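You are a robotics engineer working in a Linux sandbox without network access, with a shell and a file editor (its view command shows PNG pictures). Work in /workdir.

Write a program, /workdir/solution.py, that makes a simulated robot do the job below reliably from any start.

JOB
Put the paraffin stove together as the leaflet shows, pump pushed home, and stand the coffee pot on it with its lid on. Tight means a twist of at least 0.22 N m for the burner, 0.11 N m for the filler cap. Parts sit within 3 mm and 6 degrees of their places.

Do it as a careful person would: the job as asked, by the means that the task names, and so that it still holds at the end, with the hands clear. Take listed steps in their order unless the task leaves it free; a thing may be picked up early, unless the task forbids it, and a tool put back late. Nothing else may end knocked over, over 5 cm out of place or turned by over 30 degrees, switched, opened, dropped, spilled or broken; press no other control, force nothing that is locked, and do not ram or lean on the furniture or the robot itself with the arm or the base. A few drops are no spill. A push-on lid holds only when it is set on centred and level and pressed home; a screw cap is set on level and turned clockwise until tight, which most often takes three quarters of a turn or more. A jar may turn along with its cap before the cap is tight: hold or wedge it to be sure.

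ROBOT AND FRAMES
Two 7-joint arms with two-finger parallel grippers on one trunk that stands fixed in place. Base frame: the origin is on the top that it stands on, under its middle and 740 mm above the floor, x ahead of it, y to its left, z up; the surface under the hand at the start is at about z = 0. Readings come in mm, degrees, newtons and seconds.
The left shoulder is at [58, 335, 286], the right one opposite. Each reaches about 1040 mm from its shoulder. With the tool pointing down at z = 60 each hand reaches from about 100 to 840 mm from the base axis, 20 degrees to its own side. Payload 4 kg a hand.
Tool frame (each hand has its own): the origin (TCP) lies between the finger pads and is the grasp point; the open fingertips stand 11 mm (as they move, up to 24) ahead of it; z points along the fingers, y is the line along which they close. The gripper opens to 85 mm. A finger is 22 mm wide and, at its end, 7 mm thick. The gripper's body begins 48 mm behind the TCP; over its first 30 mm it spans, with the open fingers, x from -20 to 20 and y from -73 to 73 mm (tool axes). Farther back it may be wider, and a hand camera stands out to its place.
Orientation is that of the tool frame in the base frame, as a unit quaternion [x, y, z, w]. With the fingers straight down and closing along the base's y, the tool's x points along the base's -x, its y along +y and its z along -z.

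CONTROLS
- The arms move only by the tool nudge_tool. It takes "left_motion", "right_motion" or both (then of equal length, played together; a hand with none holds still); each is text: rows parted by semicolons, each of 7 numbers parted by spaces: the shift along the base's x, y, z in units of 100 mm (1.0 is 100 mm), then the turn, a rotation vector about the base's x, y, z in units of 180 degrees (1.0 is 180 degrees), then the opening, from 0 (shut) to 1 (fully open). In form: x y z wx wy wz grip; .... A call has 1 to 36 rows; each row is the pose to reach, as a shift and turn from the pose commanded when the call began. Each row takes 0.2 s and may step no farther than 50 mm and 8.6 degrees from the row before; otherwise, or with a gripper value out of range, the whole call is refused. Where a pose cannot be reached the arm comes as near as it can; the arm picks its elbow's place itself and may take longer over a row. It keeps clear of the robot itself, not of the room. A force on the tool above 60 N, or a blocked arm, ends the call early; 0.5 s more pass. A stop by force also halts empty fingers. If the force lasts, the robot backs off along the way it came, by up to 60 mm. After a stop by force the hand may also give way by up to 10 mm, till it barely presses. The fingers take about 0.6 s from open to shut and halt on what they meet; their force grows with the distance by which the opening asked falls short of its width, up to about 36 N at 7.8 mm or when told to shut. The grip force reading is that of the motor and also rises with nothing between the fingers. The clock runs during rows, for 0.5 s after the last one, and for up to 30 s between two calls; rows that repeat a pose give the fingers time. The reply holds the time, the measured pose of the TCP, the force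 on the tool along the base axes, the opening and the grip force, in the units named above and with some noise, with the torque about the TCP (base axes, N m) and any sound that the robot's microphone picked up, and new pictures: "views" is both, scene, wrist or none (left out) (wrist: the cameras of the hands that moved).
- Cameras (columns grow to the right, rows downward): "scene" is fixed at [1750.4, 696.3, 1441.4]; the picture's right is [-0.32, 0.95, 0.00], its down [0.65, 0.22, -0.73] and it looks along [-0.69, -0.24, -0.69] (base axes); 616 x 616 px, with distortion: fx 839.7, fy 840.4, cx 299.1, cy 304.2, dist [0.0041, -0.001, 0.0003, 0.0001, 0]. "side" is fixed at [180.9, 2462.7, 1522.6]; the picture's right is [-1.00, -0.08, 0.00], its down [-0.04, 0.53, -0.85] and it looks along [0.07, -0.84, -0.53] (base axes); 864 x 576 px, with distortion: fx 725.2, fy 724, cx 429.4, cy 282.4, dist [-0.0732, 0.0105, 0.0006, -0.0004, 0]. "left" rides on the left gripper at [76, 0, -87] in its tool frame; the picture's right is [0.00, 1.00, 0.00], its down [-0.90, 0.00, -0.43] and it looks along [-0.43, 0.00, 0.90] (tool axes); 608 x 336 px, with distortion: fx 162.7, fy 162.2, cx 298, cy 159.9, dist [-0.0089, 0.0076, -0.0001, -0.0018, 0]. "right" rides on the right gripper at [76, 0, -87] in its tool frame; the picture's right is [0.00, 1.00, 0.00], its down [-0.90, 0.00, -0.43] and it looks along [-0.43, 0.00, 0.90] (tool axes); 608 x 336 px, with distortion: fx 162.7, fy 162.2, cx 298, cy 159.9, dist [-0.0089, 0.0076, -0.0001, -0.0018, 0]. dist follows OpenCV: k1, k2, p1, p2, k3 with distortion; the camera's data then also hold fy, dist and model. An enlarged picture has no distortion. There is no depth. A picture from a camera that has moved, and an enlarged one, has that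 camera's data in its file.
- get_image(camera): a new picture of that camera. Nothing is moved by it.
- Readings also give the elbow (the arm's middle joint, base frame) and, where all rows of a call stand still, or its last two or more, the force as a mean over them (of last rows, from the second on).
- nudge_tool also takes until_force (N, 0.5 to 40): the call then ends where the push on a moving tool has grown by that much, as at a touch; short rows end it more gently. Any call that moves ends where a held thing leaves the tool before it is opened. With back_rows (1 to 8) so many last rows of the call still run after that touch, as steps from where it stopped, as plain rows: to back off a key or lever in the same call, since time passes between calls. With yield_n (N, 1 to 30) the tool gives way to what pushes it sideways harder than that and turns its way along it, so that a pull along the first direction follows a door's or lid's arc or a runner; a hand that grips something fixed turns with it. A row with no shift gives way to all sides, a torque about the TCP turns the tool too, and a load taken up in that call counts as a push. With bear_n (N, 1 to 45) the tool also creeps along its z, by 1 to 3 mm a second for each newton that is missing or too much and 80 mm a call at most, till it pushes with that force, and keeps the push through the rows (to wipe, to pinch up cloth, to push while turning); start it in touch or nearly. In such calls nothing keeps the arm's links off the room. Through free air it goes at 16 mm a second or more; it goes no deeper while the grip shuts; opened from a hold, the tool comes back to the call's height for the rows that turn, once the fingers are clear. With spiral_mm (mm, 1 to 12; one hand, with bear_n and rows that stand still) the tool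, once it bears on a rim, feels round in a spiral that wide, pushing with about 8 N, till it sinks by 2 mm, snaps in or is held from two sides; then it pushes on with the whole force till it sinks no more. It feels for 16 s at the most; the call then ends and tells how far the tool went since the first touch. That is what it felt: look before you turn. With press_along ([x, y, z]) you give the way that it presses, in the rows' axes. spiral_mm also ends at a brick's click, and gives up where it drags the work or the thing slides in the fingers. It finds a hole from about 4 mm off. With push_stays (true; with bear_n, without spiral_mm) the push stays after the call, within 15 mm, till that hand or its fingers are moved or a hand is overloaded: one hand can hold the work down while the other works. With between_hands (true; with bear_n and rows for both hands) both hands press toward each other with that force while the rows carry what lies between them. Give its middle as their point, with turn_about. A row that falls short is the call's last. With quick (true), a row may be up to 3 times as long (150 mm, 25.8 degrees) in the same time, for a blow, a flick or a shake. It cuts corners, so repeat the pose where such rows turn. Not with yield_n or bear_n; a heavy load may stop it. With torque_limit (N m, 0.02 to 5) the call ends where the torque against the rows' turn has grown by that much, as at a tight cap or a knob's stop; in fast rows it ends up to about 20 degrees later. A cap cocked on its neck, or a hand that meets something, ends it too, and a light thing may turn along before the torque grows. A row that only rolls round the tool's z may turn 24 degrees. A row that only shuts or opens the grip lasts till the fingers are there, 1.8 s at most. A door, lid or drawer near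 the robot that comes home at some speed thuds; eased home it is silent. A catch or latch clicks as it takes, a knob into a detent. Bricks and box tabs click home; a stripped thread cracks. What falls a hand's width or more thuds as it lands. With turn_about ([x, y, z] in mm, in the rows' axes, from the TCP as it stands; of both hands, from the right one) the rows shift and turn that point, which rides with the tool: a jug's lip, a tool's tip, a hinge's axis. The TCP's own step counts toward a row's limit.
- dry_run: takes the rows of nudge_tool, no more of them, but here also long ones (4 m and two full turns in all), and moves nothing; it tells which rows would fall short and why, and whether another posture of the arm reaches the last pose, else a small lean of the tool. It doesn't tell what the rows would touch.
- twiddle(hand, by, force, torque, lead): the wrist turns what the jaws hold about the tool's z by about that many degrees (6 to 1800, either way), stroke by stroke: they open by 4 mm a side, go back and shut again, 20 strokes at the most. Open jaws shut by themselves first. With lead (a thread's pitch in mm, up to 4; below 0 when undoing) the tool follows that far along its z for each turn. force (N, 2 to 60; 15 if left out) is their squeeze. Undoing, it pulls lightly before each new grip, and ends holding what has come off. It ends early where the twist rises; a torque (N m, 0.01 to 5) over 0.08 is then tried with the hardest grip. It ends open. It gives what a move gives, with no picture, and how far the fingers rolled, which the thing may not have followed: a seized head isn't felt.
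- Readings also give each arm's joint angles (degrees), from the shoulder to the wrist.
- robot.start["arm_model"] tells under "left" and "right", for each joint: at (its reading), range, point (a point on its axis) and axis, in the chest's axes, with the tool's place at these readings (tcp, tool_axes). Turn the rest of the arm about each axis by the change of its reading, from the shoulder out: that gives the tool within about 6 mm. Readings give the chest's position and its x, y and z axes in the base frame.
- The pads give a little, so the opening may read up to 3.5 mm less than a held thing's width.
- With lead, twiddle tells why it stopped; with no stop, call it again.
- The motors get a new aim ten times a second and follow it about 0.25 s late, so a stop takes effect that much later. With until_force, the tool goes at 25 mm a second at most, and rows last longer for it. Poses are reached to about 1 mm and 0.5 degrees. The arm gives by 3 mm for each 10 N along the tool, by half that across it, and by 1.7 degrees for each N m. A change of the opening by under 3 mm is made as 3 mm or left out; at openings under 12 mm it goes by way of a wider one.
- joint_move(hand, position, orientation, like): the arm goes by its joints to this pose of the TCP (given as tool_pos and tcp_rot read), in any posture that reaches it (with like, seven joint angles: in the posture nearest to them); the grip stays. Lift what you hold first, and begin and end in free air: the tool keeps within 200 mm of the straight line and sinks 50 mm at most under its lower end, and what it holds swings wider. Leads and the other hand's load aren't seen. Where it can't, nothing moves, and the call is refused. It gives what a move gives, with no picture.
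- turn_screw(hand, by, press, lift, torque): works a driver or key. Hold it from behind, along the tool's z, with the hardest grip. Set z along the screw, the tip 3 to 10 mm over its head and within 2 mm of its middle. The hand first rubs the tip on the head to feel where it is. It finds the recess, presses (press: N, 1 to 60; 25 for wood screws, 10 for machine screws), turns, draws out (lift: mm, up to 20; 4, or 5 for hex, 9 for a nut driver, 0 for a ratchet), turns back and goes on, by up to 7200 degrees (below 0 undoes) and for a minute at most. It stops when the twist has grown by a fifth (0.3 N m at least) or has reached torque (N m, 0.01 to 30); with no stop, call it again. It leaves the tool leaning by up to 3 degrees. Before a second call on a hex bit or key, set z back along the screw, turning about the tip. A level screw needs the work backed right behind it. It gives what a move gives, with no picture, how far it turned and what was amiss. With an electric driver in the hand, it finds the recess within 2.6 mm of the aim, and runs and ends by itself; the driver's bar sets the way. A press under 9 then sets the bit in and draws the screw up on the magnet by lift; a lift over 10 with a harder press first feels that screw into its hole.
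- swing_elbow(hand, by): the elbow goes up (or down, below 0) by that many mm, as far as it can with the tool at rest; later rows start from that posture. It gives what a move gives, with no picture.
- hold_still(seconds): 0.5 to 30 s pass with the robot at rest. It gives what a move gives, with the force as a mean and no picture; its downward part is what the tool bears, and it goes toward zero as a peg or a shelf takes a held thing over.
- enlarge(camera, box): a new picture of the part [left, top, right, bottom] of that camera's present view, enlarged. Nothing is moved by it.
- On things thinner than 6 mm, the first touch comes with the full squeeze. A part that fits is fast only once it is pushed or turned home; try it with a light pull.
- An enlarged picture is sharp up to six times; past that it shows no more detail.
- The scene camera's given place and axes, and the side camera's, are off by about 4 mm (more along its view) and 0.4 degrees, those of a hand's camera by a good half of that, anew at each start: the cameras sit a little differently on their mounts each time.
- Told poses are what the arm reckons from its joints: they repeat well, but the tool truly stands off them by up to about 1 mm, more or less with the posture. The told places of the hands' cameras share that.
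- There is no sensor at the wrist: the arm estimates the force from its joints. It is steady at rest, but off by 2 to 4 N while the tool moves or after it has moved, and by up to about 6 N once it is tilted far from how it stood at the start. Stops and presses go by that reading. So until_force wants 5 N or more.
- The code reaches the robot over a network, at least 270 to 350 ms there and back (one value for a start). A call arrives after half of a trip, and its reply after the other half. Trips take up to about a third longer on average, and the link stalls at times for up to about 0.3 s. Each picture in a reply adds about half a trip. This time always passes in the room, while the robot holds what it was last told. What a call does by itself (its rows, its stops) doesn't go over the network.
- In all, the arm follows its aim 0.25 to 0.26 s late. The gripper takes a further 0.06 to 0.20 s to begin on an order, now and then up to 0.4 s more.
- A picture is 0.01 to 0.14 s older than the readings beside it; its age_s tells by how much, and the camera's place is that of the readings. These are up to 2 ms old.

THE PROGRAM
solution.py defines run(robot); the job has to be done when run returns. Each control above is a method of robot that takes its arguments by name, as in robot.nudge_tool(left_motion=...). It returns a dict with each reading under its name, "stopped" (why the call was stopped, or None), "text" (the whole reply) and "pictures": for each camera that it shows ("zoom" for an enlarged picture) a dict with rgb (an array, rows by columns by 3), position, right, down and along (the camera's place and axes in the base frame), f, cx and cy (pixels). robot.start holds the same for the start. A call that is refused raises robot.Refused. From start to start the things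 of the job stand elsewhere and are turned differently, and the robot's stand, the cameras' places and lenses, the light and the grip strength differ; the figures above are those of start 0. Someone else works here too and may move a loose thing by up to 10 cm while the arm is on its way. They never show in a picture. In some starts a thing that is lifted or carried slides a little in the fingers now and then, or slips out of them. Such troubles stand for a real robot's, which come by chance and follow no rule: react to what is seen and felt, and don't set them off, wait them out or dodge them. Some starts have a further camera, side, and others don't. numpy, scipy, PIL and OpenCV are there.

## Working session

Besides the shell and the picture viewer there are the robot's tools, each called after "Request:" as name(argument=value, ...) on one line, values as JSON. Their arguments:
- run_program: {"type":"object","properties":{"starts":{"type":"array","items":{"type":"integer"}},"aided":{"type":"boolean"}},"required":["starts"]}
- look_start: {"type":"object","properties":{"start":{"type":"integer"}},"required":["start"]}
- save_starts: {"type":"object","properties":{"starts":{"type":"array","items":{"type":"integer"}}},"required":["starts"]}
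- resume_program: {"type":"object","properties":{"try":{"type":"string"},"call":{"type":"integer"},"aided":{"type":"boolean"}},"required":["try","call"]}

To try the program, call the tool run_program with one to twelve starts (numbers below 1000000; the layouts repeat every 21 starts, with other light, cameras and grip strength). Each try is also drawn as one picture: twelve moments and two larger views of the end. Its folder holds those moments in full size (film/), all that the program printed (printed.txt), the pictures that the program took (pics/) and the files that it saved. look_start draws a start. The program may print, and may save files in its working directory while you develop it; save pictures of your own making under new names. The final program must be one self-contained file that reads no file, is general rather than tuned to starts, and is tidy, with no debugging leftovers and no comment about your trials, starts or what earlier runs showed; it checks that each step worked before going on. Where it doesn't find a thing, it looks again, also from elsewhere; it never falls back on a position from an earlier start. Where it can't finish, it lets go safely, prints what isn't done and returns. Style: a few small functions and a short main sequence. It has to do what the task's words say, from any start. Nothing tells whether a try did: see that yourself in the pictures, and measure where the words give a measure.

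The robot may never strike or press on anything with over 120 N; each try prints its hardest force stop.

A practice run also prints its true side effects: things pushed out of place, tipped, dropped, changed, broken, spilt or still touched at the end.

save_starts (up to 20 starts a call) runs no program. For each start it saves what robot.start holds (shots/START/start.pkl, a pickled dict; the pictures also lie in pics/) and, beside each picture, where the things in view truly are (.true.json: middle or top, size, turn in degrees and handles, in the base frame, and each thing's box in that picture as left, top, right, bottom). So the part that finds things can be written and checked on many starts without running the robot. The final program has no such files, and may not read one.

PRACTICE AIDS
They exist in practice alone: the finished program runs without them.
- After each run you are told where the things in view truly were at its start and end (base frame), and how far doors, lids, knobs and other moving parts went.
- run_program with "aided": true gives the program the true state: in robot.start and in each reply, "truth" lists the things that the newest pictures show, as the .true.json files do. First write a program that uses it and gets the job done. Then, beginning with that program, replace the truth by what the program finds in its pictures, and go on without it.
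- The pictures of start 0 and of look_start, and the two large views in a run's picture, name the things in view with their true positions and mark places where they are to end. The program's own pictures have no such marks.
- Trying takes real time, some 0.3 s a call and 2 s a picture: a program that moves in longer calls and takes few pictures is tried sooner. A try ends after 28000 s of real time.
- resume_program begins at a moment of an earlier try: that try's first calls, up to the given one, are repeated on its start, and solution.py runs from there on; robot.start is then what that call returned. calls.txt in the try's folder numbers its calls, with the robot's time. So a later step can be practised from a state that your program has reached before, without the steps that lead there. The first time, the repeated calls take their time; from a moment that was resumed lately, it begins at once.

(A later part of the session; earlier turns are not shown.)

```bash
cd /workdir; ls; ls dev; cat dev/final.sh; wc -l tmp/final.py solution.py
```

```text
__pycache__
dev
pics
runs
shots
solution.py
start0
tmp
a1.py
base0.py
bundle.py
dbg.py
devrun.py
e1.py
e10.py
e11.py
e12.py
e13.py
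e2.py
e3.py
e4.py
e5.py
e6.py
e7.py
e8.py
e9.py
ed.py
ed2.py
final.sh
find.py
geo.py
head.py
lg.sh
lib.py
look.py
main.py
manip.py
mk.sh
mock.py
mon.sh
mont.py
motion.py
none.py
par.py
parts.py
plan.py
rv.py
stack.py
sv.py
truth.py
vision.py
x.py
cd /workdir/dev; for f in head geo vision motion parts look find plan manip main; do grep -v '  # dev$' $f.py; echo; echo; done | python3 -c "
import re,sys
sys.stdout.write(re.sub(r'\n{4,}','\n\n\n',sys.stdin.read()).rstrip()+'\n')" > ${1:-../solution.py}
  2187 tmp/final.py
  2221 solution.py
  4408 total
```

```bash
cd /workdir; sed -n 1,560p tmp/final.py
```

```text
"""Puts a paraffin stove together and stands the coffee pot on it with its lid on.

The hands' cameras find the parts by fitting the edges of their shapes to enlarged pictures. Each part is taken by
the grasp that suits both its present place and its seat, lined up while the other hand watches from the side,
fitted, and looked at once more. After any failure the hands draw back, whatever is missing is looked for, and the
step is tried again. The order of the work is in STEPS and the main sequence in run, both near the end.

Lengths are in mm and angles in degrees. Poses are 4 x 4 matrices, in the base frame unless said otherwise.
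"""

from collections import Counter, namedtuple
from contextlib import suppress
from copy import copy
from functools import cache, cached_property, partial
from itertools import compress

import cv2
import numpy as np
from numpy.linalg import inv, norm
from scipy.spatial import ConvexHull, cKDTree
from scipy.spatial.transform import Rotation as Rot


# ---------------------------------------------------------------- geometry

X, Y, Z = np.eye(3)


def unit(v):
    return v / (np.linalg.norm(v, axis=-1, keepdims=True) + 1e-12)


def frame(p=(0, 0, 0), R=np.eye(3)):
    T = np.eye(4)
    T[:3, :3], T[:3, 3] = R, p
    return T


def shift(x=0, y=0, z=0):
    return frame((x, y, z))


def turn(axis, degrees):
    return frame(R=Rot.from_rotvec(unit(np.asarray(axis, float)) * np.radians(degrees)).as_matrix())


def apply(T, points):
    return np.asarray(points, float) @ T[:3, :3].T + T[:3, 3]


def grid(x=0, y=0, z=0, step=2):
    """Shifts in those steps, up to those distances either way."""
    axes = [np.arange(-(reach // step), reach // step + 1) * step for reach in (x, y, z)]
    return np.array([frame(p) for p in np.stack(np.meshgrid(*axes), -1).reshape(-1, 3)])


def turns(axis, reach, step):
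    """Turns in those steps, up to that angle either way."""
    return np.array([turn(axis, angle) for angle in np.arange(-(reach // step), reach // step + 1) * step])


def product(A, B):
    """Each pose of A followed by each of B."""
    return (A[:, None] @ B).reshape(-1, 4, 4)


def exact(T):
    """The pose in full precision, with its axes made square."""
    return frame(T[:3, 3], Rot.from_matrix(T[:3, :3]).as_matrix())


def twisted(T, v):
    """T after a small shift v[:3] and turn v[3:] (radians) in its own axes."""
    return T @ frame(v[:3], Rot.from_rotvec(v[3:]).as_matrix())


def between(A, B, fraction):
    swing = Rot.from_matrix(B[:3, :3] @ A[:3, :3].T).as_rotvec()
    return frame(A[:3, 3] + fraction * (B[:3, 3] - A[:3, 3]), Rot.from_rotvec(fraction * swing).as_matrix() @ A[:3, :3])


def apart(A, B):
    """Distance (mm) and angle (degrees) between two poses."""
    return norm(A[:3, 3] - B[:3, 3]), np.degrees(Rot.from_matrix(A[:3, :3].T @ B[:3, :3]).magnitude())


def tilt(T):
    """Degrees by which the z axis of a pose (or of each of an array of poses) is off the vertical."""
    return np.degrees(np.arccos(np.minimum(1, np.abs(T[..., 2, 2]))))


def heading(T):
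    """Degrees by which the x axis of a pose is turned about the vertical."""
    return np.degrees(np.arctan2(T[1, 0], T[0, 0]))


def lathe(*profile, n=32):
    """Corners of a round body from its (radius, height) pairs."""
    a = np.arange(n) * 2 * np.pi / n
    return np.vstack([np.c_[r * np.cos(a), r * np.sin(a), np.full(n, z)] for r, z in profile])


def box(x0, x1, y0, y1, z0, z1):
    return np.array([(x, y, z) for x in (x0, x1) for y in (y0, y1) for z in (z0, z1)], float)


def plate(outline, thickness):
    return np.array([(x, y, z) for x, z in outline for y in (-thickness / 2, thickness / 2)], float)


def rod(a, b, r0, r1=None):
    a, b = np.asarray(a, float), np.asarray(b, float)
    R = Rot.align_vectors([b - a], [Z])[0].as_matrix()
    return apply(frame(a, R), lathe((r0, 0), (r1 or r0, np.linalg.norm(b - a)), n=12))


def oblong(x0, x1, y0, y1, z):
    return np.array([(x0, y0, z), (x1, y0, z), (x1, y1, z), (x0, y1, z)], float)


def surface_points(a, b, c):
    n = int(max(norm(b - a), norm(c - a), norm(c - b)) / 4) + 1
    i, j = np.triu_indices(n + 1)
    return a + np.outer(i / n, b - a) + np.outer(1 - j / n, c - a)


def thinned(points, cell):
    return points[np.unique(np.floor(points / cell), axis=0, return_index=True)[1]]


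class Shape:
    """A thing made of convex pieces; loops are further edges on upward faces (holes, rims).
    Shaky pieces take up room and hide things, but their edges are not relied on."""

    def __init__(self, firm, loops=(), step=1.5, symmetric=False, shaky=()):
        self.firm, self.shaky, self.loops = list(firm), list(shaky), list(loops)
        self.pieces, edges = self.firm + self.shaky, []
        self.planes = [np.unique(ConvexHull(corners).equations.round(4), axis=0) for corners in self.pieces]
        for corners in firm:
            hull = ConvexHull(corners)
            normals = hull.equations[:, :3]
            for i, (face, others) in enumerate(zip(hull.simplices, hull.neighbors)):
                for k, j in enumerate(others):
                    if j > i and normals[i] @ normals[j] < 0.9999:
                        edges.append((*corners[np.delete(face, k)], normals[i], normals[j]))
        for loop in loops:
            up = unit(np.cross(loop, np.roll(loop, -1, 0)).sum(0))
            edges += [(a, b, up, 0 * up) for a, b in zip(loop, np.roll(loop, -1, 0))]
        a, b, n1, n2 = np.array(edges).transpose(1, 0, 2)
        length = np.linalg.norm(b - a, axis=1)
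        count = np.maximum(1, np.rint(length / step)).astype(int)
        of = np.repeat(np.arange(len(a)), count)
        along = np.concatenate([(np.arange(c) + 0.5) / c for c in count])[:, None]
        self.points, self.tangents = a[of] + along * (b - a)[of], unit(b - a)[of]
        self.n1, self.n2, self.length = n1[of], n2[of], (length / count)[of]
        self.crease = (self.n1 * self.n2).sum(1) < 0.6
        self.corners = np.vstack(self.pieces)
        low, high = self.corners.min(0), self.corners.max(0)
        self.middle, self.radius, self.symmetric, self.samples = (low + high) / 2, norm(high - low) / 2, symmetric, {}
        self.flip = frame(self.middle) @ turn(X, 180) @ frame(-self.middle)
        self.marks = np.array([low, high, low * [1, 0, 0] + high * [0, 1, 1]])
        if symmetric:
            self.marks = self.middle + np.outer([-0.7, 0.7], self.radius * Z)

    @cached_property
    def skin(self):
        """Points all over the surface."""
        faces = [piece[face] for piece in self.pieces for face in ConvexHull(piece).simplices]
        return thinned(np.vstack([surface_points(*face) for face in faces]), 4)

    def joined(self, other, *poses):
        """This shape together with another one in each of the poses."""
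        return Shape(self.firm + [apply(pose, piece) for pose in poses for piece in other.pieces],
                     self.loops + [apply(pose, loop) for pose in poses for loop in other.loops], shaky=self.shaky)

    def carrying(self, other, pose):
        """This shape together with another one that may sway about that pose."""
        return Shape(self.firm, self.loops, shaky=self.shaky + [apply(pose, piece) for piece in other.pieces])

    def hides(self, eye, points):
        """Which points lie behind or within the shape, seen from the eye (all in its own frame)."""
        hidden = np.zeros(len(points), bool)
        for planes in self.planes:
            start = planes[:, :3] @ eye + planes[:, 3] + 0.15
            rate = (points - eye) @ planes[:, :3].T
            t = -start / np.where(np.abs(rate) < 1e-9, 1e-9, rate)
            enter = np.where(rate <= -1e-9, t, 0).max(1)
            hidden |= enter < np.minimum(1, np.where(rate > -1e-9, t, 1).min(1))
        return hidden

    def edges(self, eye):
        """Indices of the edge points that the eye sees, and which of them are on an outline."""
        ray = unit(eye - self.points)
        f1, f2 = (ray * self.n1).sum(1), (ray * self.n2).sum(1)
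        outline = f1 * f2 < 0
        index = np.flatnonzero(outline | (self.crease & (np.maximum(f1, f2) > 0.1)))
        index = index[~self.hides(eye, self.points[index])]
        return index, outline[index]

    def sample(self, key, eye, count):
        """Indices of that many points spread over the edges that the eye sees; kept for eyes of the same key."""
        if (key, count) not in self.samples:
            index, outline = self.edges(eye)
            weight = np.cumsum(self.length[index] * np.where(outline, 1, 0.5))
            self.samples[key, count] = index[np.searchsorted(weight, (np.arange(count) + 0.5) / count * weight[-1])]
        return self.samples[key, count]

    def lying(self, tip):
        """Its pose on a table when it is tipped by that rotation vector (degrees)."""
        return shift(z=max(0, -apply(turn(tip, norm(tip)), self.corners)[:, 2].min())) @ turn(tip, norm(tip))

    def grounded(self, pose):
        """The pose laid exactly on the table, where the side under the tipped shape's middle very nearly lies on it."""
        sides, middle = ConvexHull(apply(pose, self.corners)).equations, frame(apply(pose, self.middle))
        lowest = sides[(sides[:, 2] / (sides @ middle[:, 3])).argmax(), :3]
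        level = middle @ frame(R=Rot.align_vectors([-Z], [lowest])[0].as_matrix()) @ inv(middle) @ pose
        level = shift(z=-min(level[2, 3], apply(level, self.corners)[:, 2].min())) @ level
        close = lowest[2] < -0.99 and abs((level - pose)[2] @ [*self.middle, 1]) < 2.5
        return level if tilt(pose) > 0.01 and close else pose


# ---------------------------------------------------------------- fitting shapes to pictures

class View:
    """An enlarged picture from a hand's camera; mount is that camera's correction (shared, 4 x 4)."""

    def __init__(self, picture, mount):
        axes = np.c_[picture["right"], picture["down"], picture["along"]]
        self.told = frame(picture["position"], Rot.from_matrix(axes).as_matrix())
        self.mount, self.f, self.centre = mount, picture["f"], np.array([picture["cx"], picture["cy"]])
        self.rgb, self.size = picture["rgb"], np.array(picture["rgb"].shape[1::-1])
        self.lab = cv2.GaussianBlur(cv2.cvtColor(np.float32(self.rgb) / 255, cv2.COLOR_RGB2Lab), (0, 0), 0.7)
        self.blockers, self.overlooked = [], []

    @property
    def pose(self):
        return self.told @ self.mount

    def project(self, points):
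        local = apply(inv(self.pose), points)
        return self.centre + self.f * local[..., :2] / np.maximum(local[..., 2:], 1)

    def within(self, pixels, margin=3):
        return ((pixels > margin) & (pixels < self.size - 1 - margin)).all(-1)

    def open_pixels(self):
        """A mask of the pixels inside the picture's border and away from the pieces that are to be overlooked."""
        mask = np.zeros(self.size[::-1], np.uint8)
        mask[2:-2, 2:-2] = 1
        for piece in self.overlooked:
            cv2.fillConvexPoly(mask, cv2.convexHull(np.int32(self.project(piece).clip(-1e4, 1e4))), 0)
        return cv2.erode(mask, np.ones((11, 11)))

    def clear(self, points):
        """Which points are in the picture and not behind something known."""
        clear = self.within(self.project(points))
        for shape, pose in self.blockers:
            clear[clear] = ~shape.hides(apply(inv(pose), self.pose[:3, 3]), apply(inv(pose), points[clear]))
        return clear


def pick_from(image, pixels):
    """Interpolated values of an image at an array (n, m, 2) of pixels."""
    return cv2.remap(image, np.float32(pixels), None, cv2.INTER_LINEAR, borderMode=cv2.BORDER_REPLICATE)


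class Trace:
    """The edge points of a shape in one view, and the picture's edges near each of them."""

    def __init__(self, shape, pose, view, reach):
        eye = apply(inv(pose), view.pose[:3, 3])
        index, outline = shape.edges(eye)
        keep = view.clear(apply(pose, shape.points[index]))
        index, outline = index[keep], outline[keep]
        self.view, self.local = view, shape.points[index]
        world = apply(pose, self.local)
        self.pixels = view.project(world)
        self.scale = view.f / max(30, apply(inv(view.pose), pose[:3, 3])[2])
        step = view.project(apply(pose, self.local + 0.1 * shape.tangents[index])) - self.pixels
        self.tangent = unit(step)
        self.normal = self.tangent[:, ::-1] * [1, -1]
        self.weight = shape.length[index] * norm(step, axis=1) * 10 / self.scale * np.where(outline, 1, 0.5)
        self.offsets = self.strength = np.zeros((0, 1))
        if len(index):
            self.find_edges(int(reach * self.scale) + 3)

    def find_edges(self, half):
        s = np.arange(-half, half + 1.0)
        line = self.pixels[:, None] + s[:, None] * self.normal[:, None]
        lab = sum(pick_from(self.view.lab, line + k * self.tangent[:, None]) for k in (-2, -1, 0, 1, 2)) / 5
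        g = norm(lab[:, 2:] - lab[:, :-2], axis=2) / 2
        before, here, after = g[:, :-2], g[:, 1:-1], g[:, 2:]
        peak = (here > before) & (here >= after)
        self.offsets = s[2:-2] + 0.5 * (before - after) / np.minimum(before - 2 * here + after, -1e-6) * peak
        self.strength = peak * here ** 2 / (here ** 2 + 1.5 ** 2) * (0.7 + 0.3 * here / (here + 5))

    def residuals(self, pose, sigma):
        """Distance (px) from each point to the edges near it, and how well each is matched (0 to 1)."""
        moved = ((self.view.project(apply(pose, self.local)) - self.pixels) * self.normal).sum(1)
        gap = self.offsets - moved[:, None]
        near = self.strength * np.exp(-0.5 * (gap / max(0.8, sigma * self.scale)) ** 2)
        return (near * gap).sum(1) / (near.sum(1) + 1e-9), near.max(1)

    def slopes(self, pose):
        """How the points move along their normals with a twist of the shape, and of the camera."""
        camera = self.view.pose
        p = apply(inv(camera) @ pose, self.local)
        g = np.c_[self.normal, -(self.normal * p[:, :2]).sum(1) / p[:, 2]] * self.view.f / p[:, 2:]
        h = g @ camera[:3, :3].T @ pose[:3, :3]
        return np.c_[h, np.cross(self.local, h)], -np.c_[g, np.cross(p, g)]


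def refine(shape, pose, views, spread, reach=2.0, about=None, mount=None, play=0):
    """Fits a pose to the views; spread is how far (mm, degrees) each of its six freedoms may be off, in its own axes
    or in those of the pose "about". With mount, that camera correction is fitted as well, within about play mm.
    Gives the pose and the share of its edges that were found."""
    spread = np.r_[spread, np.multiply([1, 1, 1, 0.1, 0.1, 0.1], play)]
    axes = np.eye(12)
    if about is not None:
        own = inv(about) @ pose
        axes[:3, :3] = axes[3:6, 3:6] = own[:3, :3]
        axes[:3, 3:6] = np.cross(own[:3, 3], own[:3, :3].T).T
    axes /= (spread * np.tile([1, 1, 1] + [np.pi / 180] * 3, 2) + 1e-5)[:, None]
    prior, total = axes.T @ axes, np.zeros(12)
    for start, end in ((reach / 2, reach / 4), (reach / 4, 0.2)):
        traces = [t for t in (Trace(shape, pose, view, 2.5 * start) for view in views) if len(t.local)]
        for sigma in np.geomspace(start, end, 8):
            H, b = prior, -prior @ total
            for trace in traces:
                gap, match = trace.residuals(pose, sigma)
                J = np.hstack(trace.slopes(pose))
                w = trace.weight * match / (match + 0.2) / (3 * trace.scale * max(sigma, 0.3)) ** 2
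                H, b = H + J.T @ (J * w[:, None]), b + J.T @ (w * gap)
            step = np.linalg.solve(H, b)
            total += step
            pose = twisted(pose, step[:6])
            if mount is not None:
                mount[:] = twisted(mount, step[6:])
    found = sum(t.weight @ t.residuals(pose, 0.4)[1] for t in traces)
    return pose, found / (sum(t.weight.sum() for t in traces) + 10)


def evidence(shape, pose, views):
    """How much more of the shape's edges the views show than they would by chance (mm)."""
    traces = (Trace(shape, pose, view, 1.5) for view in views)
    return sum(t.weight @ (t.residuals(pose, 0.4)[1] - 0.25) for t in traces if len(t.local))


def edge_maps(view, blur):
    """For each of eight directions, how clear an edge runs that way within blur pixels of each pixel."""
    lab = cv2.GaussianBlur(view.lab, (0, 0), max(0.3, blur / 4))
    gx, gy = (cv2.Sobel(lab, cv2.CV_32F, dx, 1 - dx) / 8 for dx in (1, 0))
    xx, yy, xy = (gx * gx).sum(2), (gy * gy).sum(2), (gx * gy).sum(2)
    power, across = np.hypot(xx - yy, 2 * xy), np.arctan2(2 * xy, xx - yy)
    strength = power / (power + 1.5 ** 2) * (0.7 + 0.3 * power / (power + 25))
    strength *= (power > 0.5 * cv2.dilate(power, np.ones((3, 3)))) * view.open_pixels()
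    disc = cv2.getStructuringElement(cv2.MORPH_ELLIPSE, (2 * round(blur) + 1,) * 2)
    suited = [np.maximum(0, -np.cos(across - k * np.pi / 4)) ** 3 for k in range(8)]
    maps = np.array([cv2.dilate(strength * share, disc) for share in suited], np.float32)
    maps -= 0.5 * np.roll(maps, 4, 0)
    return np.array([cv2.GaussianBlur(m, (0, 0), blur / 2) for m in maps])


def matches(shape, poses, view, maps, count):
    """How well about count of the shape's edge points lie on edges of the view, in each of many poses."""
    scores, middles = np.zeros(len(poses)), poses[:, :3, :3] @ np.float32(shape.middle) + poses[:, :3, 3]
    margin = -shape.radius * view.f / max(30, view.pose[2, 3] - middles[0, 2])
    near = np.flatnonzero(view.within(view.project(middles), margin))
    if not len(near):
        return scores
    local = np.float32(inv(view.pose)) @ np.float32(poses[near])
    eyes = -np.einsum("nji,nj->ni", local[:, :3, :3], local[:, :3, 3])
    keys = np.round(6 * unit(eyes - shape.middle)) @ [1, 20, 400]
    order = np.argsort(keys)
    for group in np.split(order, np.flatnonzero(np.diff(keys[order])) + 1):
        index = shape.sample(keys[group[0]], eyes[group[len(group) // 2]], count)
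        for part in np.array_split(group, 1 + len(group) * count // 50000):
            R = local[part, :3, :3].reshape(-1, 3)
            p, t = ((R @ np.float32(a[index].T)).reshape(len(part), 3, -1) for a in (shape.points, shape.tangents))
            p += local[part, :3, 3:]
            u, v = p[:, 0] / np.maximum(p[:, 2], 1), p[:, 1] / np.maximum(p[:, 2], 1)
            way = np.rint(np.arctan2(t[:, 1] - v * t[:, 2], t[:, 0] - u * t[:, 2]) * (8 / np.pi)).astype(int) % 8
            u, v = (np.clip(np.rint(view.f * w + float(centre)), 0, int(size) - 1).astype(int)
                    for w, centre, size in zip((u, v), view.centre, view.size))
            scores[near[part]] = maps[way, v, u].mean(1)
    return scores


def search(shape, poses, views, slack, number):
    """That number of unlike poses which suit the views best, from many that lie about slack mm apart."""
    maps = []
    for view in views:
        distance = np.median(norm(poses[:, :3, 3] - view.pose[:3, 3], axis=1))
        maps.append(edge_maps(view, max(1, 0.5 * slack * view.f / distance)))
    for count, kept in ((24, max(1500, len(poses) // 15)), (150, 1500)):
        scores = sum(matches(shape, poses, view, m, count) for view, m in zip(views, maps))
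        poses = poses[np.argsort(-scores)[:kept]]
    marks, best = poses[:, :3, :3] @ shape.marks.T + poses[:, :3, 3:], []
    while len(poses) and len(best) < number:
        best.append(poses[0])
        unlike = norm(marks - marks[0], axis=1).max(1) > 2 * slack
        poses, marks = poses[unlike], marks[unlike]
    return best


def home_in(shape, pose, views):
    """A pose above the table that suits the views, found by ever finer random moves from a rough guess."""
    random, poses, count = np.random.default_rng(0), [pose], 6000
    for slack in (8, 8, 5, 3, 2):
        steps = slack * random.uniform(0.5, 4, (count, 1)) * random.normal(size=(2, count, 3))
        moves = np.tile(np.eye(4), (count, 1, 1))
        moves[:, :3, 3], moves[:, :3, :3] = steps[0], Rot.from_rotvec(steps[1] * 1.5 / shape.radius).as_matrix()
        poses = product(np.array(poses), frame(shape.middle) @ moves @ frame(-shape.middle))
        poses[:, 2, 3] = np.maximum(poses[:, 2, 3], -(poses[:, 2, :3] @ thinned(shape.corners, 8).T).min(1))
        poses = search(shape, poses, views, slack, 5)
    return refine(shape, poses[0], views, np.full(6, 4), 3, frame(apply(poses[0], shape.middle)))[0]


# ---------------------------------------------------------------- the arms

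DOWN = frame(R=np.diag([-1.0, 1, -1]))
FULL = 85.0
JOINT_LIMITS = np.array([(-173, 173), (-124, 124), (-173, 173), (12, 144), (-173, 173), (-116, 116), (-173, 173)])
LINK_ROOM = 68
LINK_MOMENTS, MOST_MOMENT = np.array([20.5, 9.2, 3.2]), 31.3


class Failed(Exception):
    """A step could not be done."""


class Refused(Failed):
    """The robot refused a call."""


def fingertip(opening):
    """How far the fingertips stand ahead of the TCP."""
    return np.sqrt(57.15 ** 2 - (opening / 2 - 5.5) ** 2) - 32.85


def hand_spheres(opening):
    """The gripper, its camera and the wrist as rows of x, y, z, radius in the tool frame."""
    tip, y = fingertip(opening), opening / 2
    finger = [(x, y + 3.5, tip - z, 3.5) for x in (-8, 0, 8) for z in (3, 11, 19)]
    finger += [(x, y + r, tip - z, r) for x in (-4, 4) for z, r in ((28, 8), (38, 10), (52, 13))]
    finger += [(0, 0.6 * y + 27, -48, 14), (0, 27, -65, 20), (0, 53, -68, 20), (0, 40, -92, 26)]
    finger += [(78, 12, -99, 20), (78, 34, -99, 20)]
    body = [(0, 0, -68, 22), (0, 0, -112, 42), (50, 0, -120, 28), (0, 0, -165, 62)]
    body += [(0, 0, z, 48) for z in (-220, -265, -310)]
    return np.array(finger + [(x, -y, z, r) for x, y, z, r in finger] + body, float)


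@cache
def finger_shape(opening):
    """The fingers and the palm, as far as they block the hand's camera."""
    tip, y = fingertip(opening), opening / 2
    finger = np.vstack([box(-11.5, 11.5, y - 0.5, y + 8, tip - 1, tip + 0.5),
                        box(-14, 14, y - 0.5, y + 14, tip - 38, tip - 20)])
    link = np.vstack([box(-13, 13, y + 1, y + 24, tip - 50, tip - 39), box(-15, 15, 14, 66, -84, -72)])
    mirror = np.array([1, -1, 1])
    return Shape([finger, finger * mirror, link, link * mirror, box(-21, 21, -40, 40, -90, -54)], step=50)


def ball_points(spheres):
    a = np.arange(60)
    z = 1 - (2 * a + 1) / 60
    ball = np.c_[np.sqrt(1 - z * z) * np.cos(2.4 * a), np.sqrt(1 - z * z) * np.sin(2.4 * a), z]
    return (spheres[:, None, :3] + spheres[:, None, 3:] * ball).reshape(-1, 3)


def chain(a, b, radius, count):
    return np.c_[np.linspace(a, b, count), np.full(count, radius)]


def beyond(value, start, scale):
    return np.maximum(0, value - start) / scale


class Arm:
    """The geometry of one arm. A posture is a row of seven joint angles, signed alike for both arms;
    planned postures keep the elbow straight above the line from the shoulder to the wrist."""

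    def __init__(self, cell, side):
        model = cell.reading["arm_model"][side]
        points = np.array([*model["point"], model["tcp"]]) + cell.reading["chest position"]
        self.cell, self.side, self.shoulder = cell, side, np.r_[points[0, :2], points[1, 2]]
        self.upper, self.fore, self.length = norm(np.diff(points[[1, 3, 5, 7]], axis=0), axis=1)
        self.outward = np.sign(self.shoulder[1])
        self.signs = np.where([1, 0, 1, 0, 1, 0, 1], self.outward, 1) * [-1, 1, 1, 1, 1, 1, 1]
        self.held, self.in_hand, self.as_taken, self.width = None, None, None, 0
        self.trail, self.snags = [], []

    def read(self, name):
        return np.array(self.cell.reading[f"{self.side}_{name}"], float)

    @property
    def pose(self):
        return frame(self.read("tool_pos"), Rot.from_quat(self.read("tcp_rot")).as_matrix())

    @property
    def posture(self):
        return self.read("joint angles") * self.signs

    @property
    def opening(self):
        return min(FULL, float(self.read("opening")))

    @property
    def other(self):
        return next(hand for hand in self.cell.hands if hand is not self)

    def forward(self, postures):
        """Elbow, wrist and tool pose for each posture."""
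        upper = Rot.from_euler("ZYZ", postures[:, :3], degrees=True)
        fore = upper * Rot.from_euler("YZ", postures[:, 3:5], degrees=True)
        tool = fore * Rot.from_euler("YZ", postures[:, 5:] + [0, 180], degrees=True)
        elbow = self.shoulder + self.upper * upper.apply(Z)
        wrist = elbow + self.fore * fore.apply(Z)
        poses = np.tile(np.eye(4), (len(postures), 1, 1))
        poses[:, :3, :3], poses[:, :3, 3] = tool.as_matrix(), wrist + self.length * tool.apply(Z)
        return elbow, wrist, poses

    def inverse(self, poses):
        """The posture for each tool pose; it lies outside the joint limits where the pose is out of reach."""
        x, y, z = (poses[:, :3, 3] - self.length * poses[:, :3, 2] - self.shoulder).T
        upper, fore = self.upper, self.fore
        bend = np.arccos(np.clip((x * x + y * y + z * z - upper ** 2 - fore ** 2) / (2 * upper * fore), -1, 1))
        lift = np.arctan2(np.hypot(x, y), z) - np.arctan2(fore * np.sin(bend), upper + fore * np.cos(bend))
        bearing = np.arctan2(y, x)
        M = Rot.from_euler("ZY", np.c_[bearing, lift + bend]).as_matrix().transpose(0, 2, 1) @ poses[:, :3, :3]
        side = np.where(M[:, 0, 2] < -0.4 * np.abs(M[:, 1, 2]), -1, 1)
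        roll, spin = np.arctan2(side * M[:, 1, 2], side * M[:, 0, 2]), np.arctan2(-side * M[:, 2, 1], side * M[:, 2, 0])
        wrist = side * np.arccos(np.clip(M[:, 2, 2], -1, 1))
        return np.degrees(np.c_[bearing, lift, 0 * lift, bend, roll, wrist, spin])

    def moment(self, postures, weight):
        """The moment (N m) about the shoulder of the three links and of a weight (N) in the hand."""
        _, lift, _, bend, roll, wrist, _ = np.radians(postures).T
        hand = np.cos(wrist) * np.sin(lift + bend) + np.sin(wrist) * np.cos(roll) * np.cos(lift + bend)
        outward = np.c_[np.sin(lift), np.sin(lift + bend), hand]
        return outward @ (LINK_MOMENTS + weight * np.array([self.upper, self.fore, self.length]) / 1000)

    def strain(self, postures, weight=0):
        """How awkward each posture is; infinite where it can't be taken or the arm has twice failed to take it."""
        bearing, _, _, bend, _, wrist, spin = np.abs(postures).T
        overload = self.moment(postures, weight) - MOST_MOMENT
        strain = (beyond(-bend, -45, 15) + beyond(bend, 128, 8) + beyond(-wrist, -28, 10) + beyond(wrist, 102, 8)
                  + beyond(spin, 125, 30) + beyond(bearing, 100, 25) + beyond(overload, -1.5, 0.3))
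        excess = np.maximum(JOINT_LIMITS[:, 0] - postures, postures - JOINT_LIMITS[:, 1]).max(1)
        snags = sum(np.abs(postures - snag).max(1) < 8 for snag in self.snags)
        possible = (excess < 0) & (overload < 0) & (snags < 2)
        return np.where(possible, strain + beyond(excess, -8, 1.5) + 6 * snags, np.inf)

    def snagged(self, goal, what):
        self.snags.append(self.inverse(goal[None])[0])
        return Failed(f"the {self.side} hand {what}")

    def spheres(self, postures, opening, load=False):
        """The hand, (with load) what it holds, and the arm, as spheres in the base frame for each posture."""
        local = hand_spheres(opening)
```

```bash
cd /workdir; (OMP_NUM_THREADS=1 timeout 500 python3 dev/mock.py 19 2>&1 | tail -5); python3 -m pyflakes tmp/final.py 2>&1 | head; grep -nE "log\(|keep\(|DBG|show\(|time\b|begin\(|# dev" tmp/final.py
```

```text
19 97s 246 T7.2 |pum L2.7 |fil R3.5 FAILED(the filler cap doesn't come tight) |fil L2.6 FAILED(the filler cap doesn't come tight) |fil L2.6 FAILED(the filler cap doesn't come tight) |fil L2.6 FAILED(the filler cap doesn't come tight) |fil L2.6 FAILED(the filler cap doesn't come tight) |fil L2.6 FAILED(the filler cap doesn't come tight) |fil L2.6 FAILED(the filler cap doesn't come tight) |fil L2.6 FAILED(the filler cap doesn't come tight) |fil L2.6 FAILED(the filler cap doesn't come tight) |fil L2.6 FAILED(the filler cap doesn't come tight) |fil L2.6 FAILED(the filler cap doesn't come tight) |fil L2.6 FAILED(the filler cap doesn't come tight) |fil L2.6 FAILED(the filler cap doesn't come tight) |fil L2.6 FAILED(the filler cap doesn't come tight) |fil L2.6 FAILED(the filler cap doesn't come tight) STOPPED: 15 TRIES FAILED.
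python3.13: No module named pyflakes
1321:    """Looks where a thing last was, then nearby, then all over the table from other lookouts each time,
```

```bash
cd /workdir; grep -n "twiddle" dev/mock.py dev/manip.py; grep -n -A32 "^def tighten\|^def screw" dev/manip.py | head -90; grep -h -i "twiddle\|twist" runs/03[5-8]_start*/log.txt | sed -E 's/[0-9.]+/N/g' | sort | uniq -c | sort -rn | head -30
```

```text
dev/mock.py:24:    def twiddle(s,hand,**a): return dict(stopped='tight')
dev/manip.py:256:        stopped = hand.command("twiddle", hand=hand.side, by=120, lead=1.5, torque=float(torque), force=20)
dev/manip.py:257:        log("   twiddled", round(height, 2), hand.posture[6].round(), stopped)  # dev
242:def screw(hand, step, tool, way):
243-    """Starts the thread with the part as it is held, then takes it squarely and turns it until it is tight.
244-    Where the fingers go on slipping round it, less of a margin over the twist that it needs has to do."""
245-    thing = hand.held
246-    axis, start = frame((tool @ hand.in_hand)[:3, 3]), hand.aim
247-    if shortfall(hand, tool, way) > 2.5:
248-        poses = [shift(z=-0.2 * i) @ axis @ turn(Z, -8 * i) @ inv(axis) @ start for i in range(1, 12)]
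249-        hand.play(poses, torque_limit=0.6)
250-    square = thing.variants(tool @ hand.in_hand) @ GRASPS[thing.kind][0].pose
251-    square = min(square, key=lambda pose: apart(pose, tool)[1])
252-    height, hand.held, stops = max(0, shortfall(hand, tool, way)), None, 0
253-    hand.set_grip(hand.width + 12)
254-    for torque in step.torque * np.interp(range(30), (15, 22), (1, 0.75)):
255-        hand.settle(shift(z=height) @ square)
256-        stopped = hand.command("twiddle", hand=hand.side, by=120, lead=1.5, torque=float(torque), force=20)
257-        log("   twiddled", round(height, 2), hand.posture[6].round(), stopped)  # dev
258-        height, stops = max(0, height - 0.5), stops + ("twist" in str(stopped))
259-        if stops == 2:
260-            break
261-    else:
262-        raise Failed(f"the {thing.kind} doesn't come tight")
263-    hand.aim = hand.pose
264-
265-
266-def lean_in(hand, step, tool, way):
267-    """Leans a leg inward as far as its socket lets it, so that it won't give under the ring and the pot."""
268-    pivot = tool @ hand.in_hand @ shift(z=step.entry / 2)
269-    hand.move(pivot @ turn(Y, -1.4) @ inv(pivot) @ tool)
270-
271-
272-def sits(hand, thing, step, limit=2.5):
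273-    """Whether the part is seen in its place, no more than limit mm to the side."""
274-    cell, base = hand.cell, hand.cell.the(step.base)
    583    twiddled N N None
    117    twiddled N -N None
    115    twiddled N -N the twist at the wrist rose to the torque asked for
     29    twiddled N N the twist at the wrist rose to the torque asked for
     27 #N t=N twiddle {'by': N, 'lead': N, 'torque': N, 'force': N} L p=[N, N, N] F=[N, N, -N] T=[-N, N, N] w=N g=N fingers rolled: N | strokes: N
     21 #N t=N twiddle {'by': N, 'lead': N, 'torque': N, 'force': N} R p=[N, -N, N] F=[-N, -N, -N] T=[N, -N, -N] w=N g=N fingers rolled: N | strokes: N
     17 #N t=N twiddle {'by': N, 'lead': N, 'torque': N, 'force': N} R p=[N, N, N] F=[N, -N, -N] T=[N, N, -N] w=N g=N fingers rolled: N | strokes: N
     16 #N t=N twiddle {'by': N, 'lead': N, 'torque': N, 'force': N} R p=[N, N, N] F=[N, N, -N] T=[-N, N, -N] w=N g=N fingers rolled: N | strokes: N
     14 #N t=N twiddle {'by': N, 'lead': N, 'torque': N, 'force': N} L p=[N, N, N] F=[N, -N, N] T=[N, N, N] w=N g=N fingers rolled: N | strokes: N
     14 #N t=N twiddle {'by': N, 'lead': N, 'torque': N, 'force': N} L p=[N, N, N] F=[-N, N, -N] T=[-N, -N, -N] w=N g=N fingers rolled: N | strokes: N
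     13 #N t=N twiddle {'by': N, 'lead': N, 'torque': N, 'force': N} R p=[N, N, N] F=[-N, N, N] T=[-N, -N, N] w=N g=N fingers rolled: N | strokes: N
     13 #N t=N twiddle {'by': N, 'lead': N, 'torque': N, 'force': N} R p=[N, -N, N] F=[-N, -N, N] T=[N, -N, N] w=N g=N fingers rolled: N | strokes: N
     12 #N t=N twiddle {'by': N, 'lead': N, 'torque': N, 'force': N} R p=[N, -N, N] F=[-N, -N, N] T=[N, -N, -N] w=N g=N fingers rolled: N | strokes: N
     11 #N t=N twiddle {'by': N, 'lead': N, 'torque': N, 'force': N} R p=[N, N, N] F=[-N, -N, -N] T=[N, -N, -N] w=N g=N fingers rolled: N | strokes: N
     11 #N t=N twiddle {'by': N, 'lead': N, 'torque': N, 'force': N} R p=[N, -N, N] F=[N, -N, N] T=[N, N, -N] w=N g=N fingers rolled: N | strokes: N
     11 #N t=N twiddle {'by': N, 'lead': N, 'torque': N, 'force': N} R p=[N, -N, N] F=[-N, N, N] T=[-N, -N, -N] w=N g=N fingers rolled: N | strokes: N
     11 #N t=N twiddle {'by': N, 'lead': N, 'torque': N, 'force': N} L p=[N, N, N] F=[-N, -N, N] T=[N, -N, N] w=N g=N fingers rolled: N | strokes: N
     10 #N t=N twiddle {'by': N, 'lead': N, 'torque': N, 'force': N} R p=[N, N, N] F=[N, N, N] T=[-N, N, -N] w=N g=N fingers rolled: N | strokes: N
     10 #N t=N twiddle {'by': N, 'lead': N, 'torque': N, 'force': N} L p=[N, N, N] F=[-N, N, -N] T=[-N, -N, N] w=N g=N fingers rolled: N | strokes: N
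     10 #N t=N twiddle {'by': N, 'lead': N, 'torque': N, 'force': N} L p=[N, N, N] F=[-N, -N, -N] T=[N, -N, N] w=N g=N fingers rolled: N | strokes: N
      9 #N t=N twiddle {'by': N, 'lead': N, 'torque': N, 'force': N} R p=[N, N, N] F=[N, -N, -N] T=[N, N, N] w=N g=N fingers rolled: N | strokes: N
      9 #N t=N twiddle {'by': N, 'lead': N, 'torque': N, 'force': N} R p=[N, -N, N] F=[-N, N, -N] T=[-N, -N, N] w=N g=N fingers rolled: N | strokes: N
      9 #N t=N twiddle {'by': N, 'lead': N, 'torque': N, 'force': N} R p=[N, -N, N] F=[-N, N, -N] T=[-N, -N, -N] w=N g=N fingers rolled: N | strokes: N
      9 #N t=N twiddle {'by': N, 'lead': N, 'torque': N, 'force': N} L p=[N, N, N] F=[N, N, N] T=[-N, N, N] w=N g=N fingers rolled: N | strokes: N
      9 #N t=N twiddle {'by': N, 'lead': N, 'torque': N, 'force': N} L p=[N, N, N] F=[N, -N, N] T=[N, N, -N] w=N g=N fingers rolled: N | strokes: N
      9 #N t=N twiddle {'by': N, 'lead': N, 'torque': N, 'force': N} L p=[N, N, N] F=[N, -N, -N] T=[N, N, N] w=N g=N fingers rolled: N | strokes: N
      9 #N t=N twiddle {'by': N, 'lead': N, 'torque': N, 'force': N} L p=[N, N, N] F=[-N, -N, -N] T=[N, -N, -N] w=N g=N fingers rolled: N | strokes: N
      8 #N t=N twiddle {'by': N, 'lead': N, 'torque': N, 'force': N} R p=[N, N, N] F=[-N, -N, N] T=[N, -N, N] w=N g=N fingers rolled: N | strokes: N
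      8 #N t=N twiddle {'by': N, 'lead': N, 'torque': N, 'force': N} R p=[N, N, N] F=[-N, -N, -N] T=[N, -N, N] w=N g=N fingers rolled: N | strokes: N
      8 #N t=N twiddle {'by': N, 'lead': N, 'torque': N, 'force': N} R p=[N, -N, N] F=[N, N, N] T=[-N, N, N] w=N g=N fingers rolled: N | strokes: N
```

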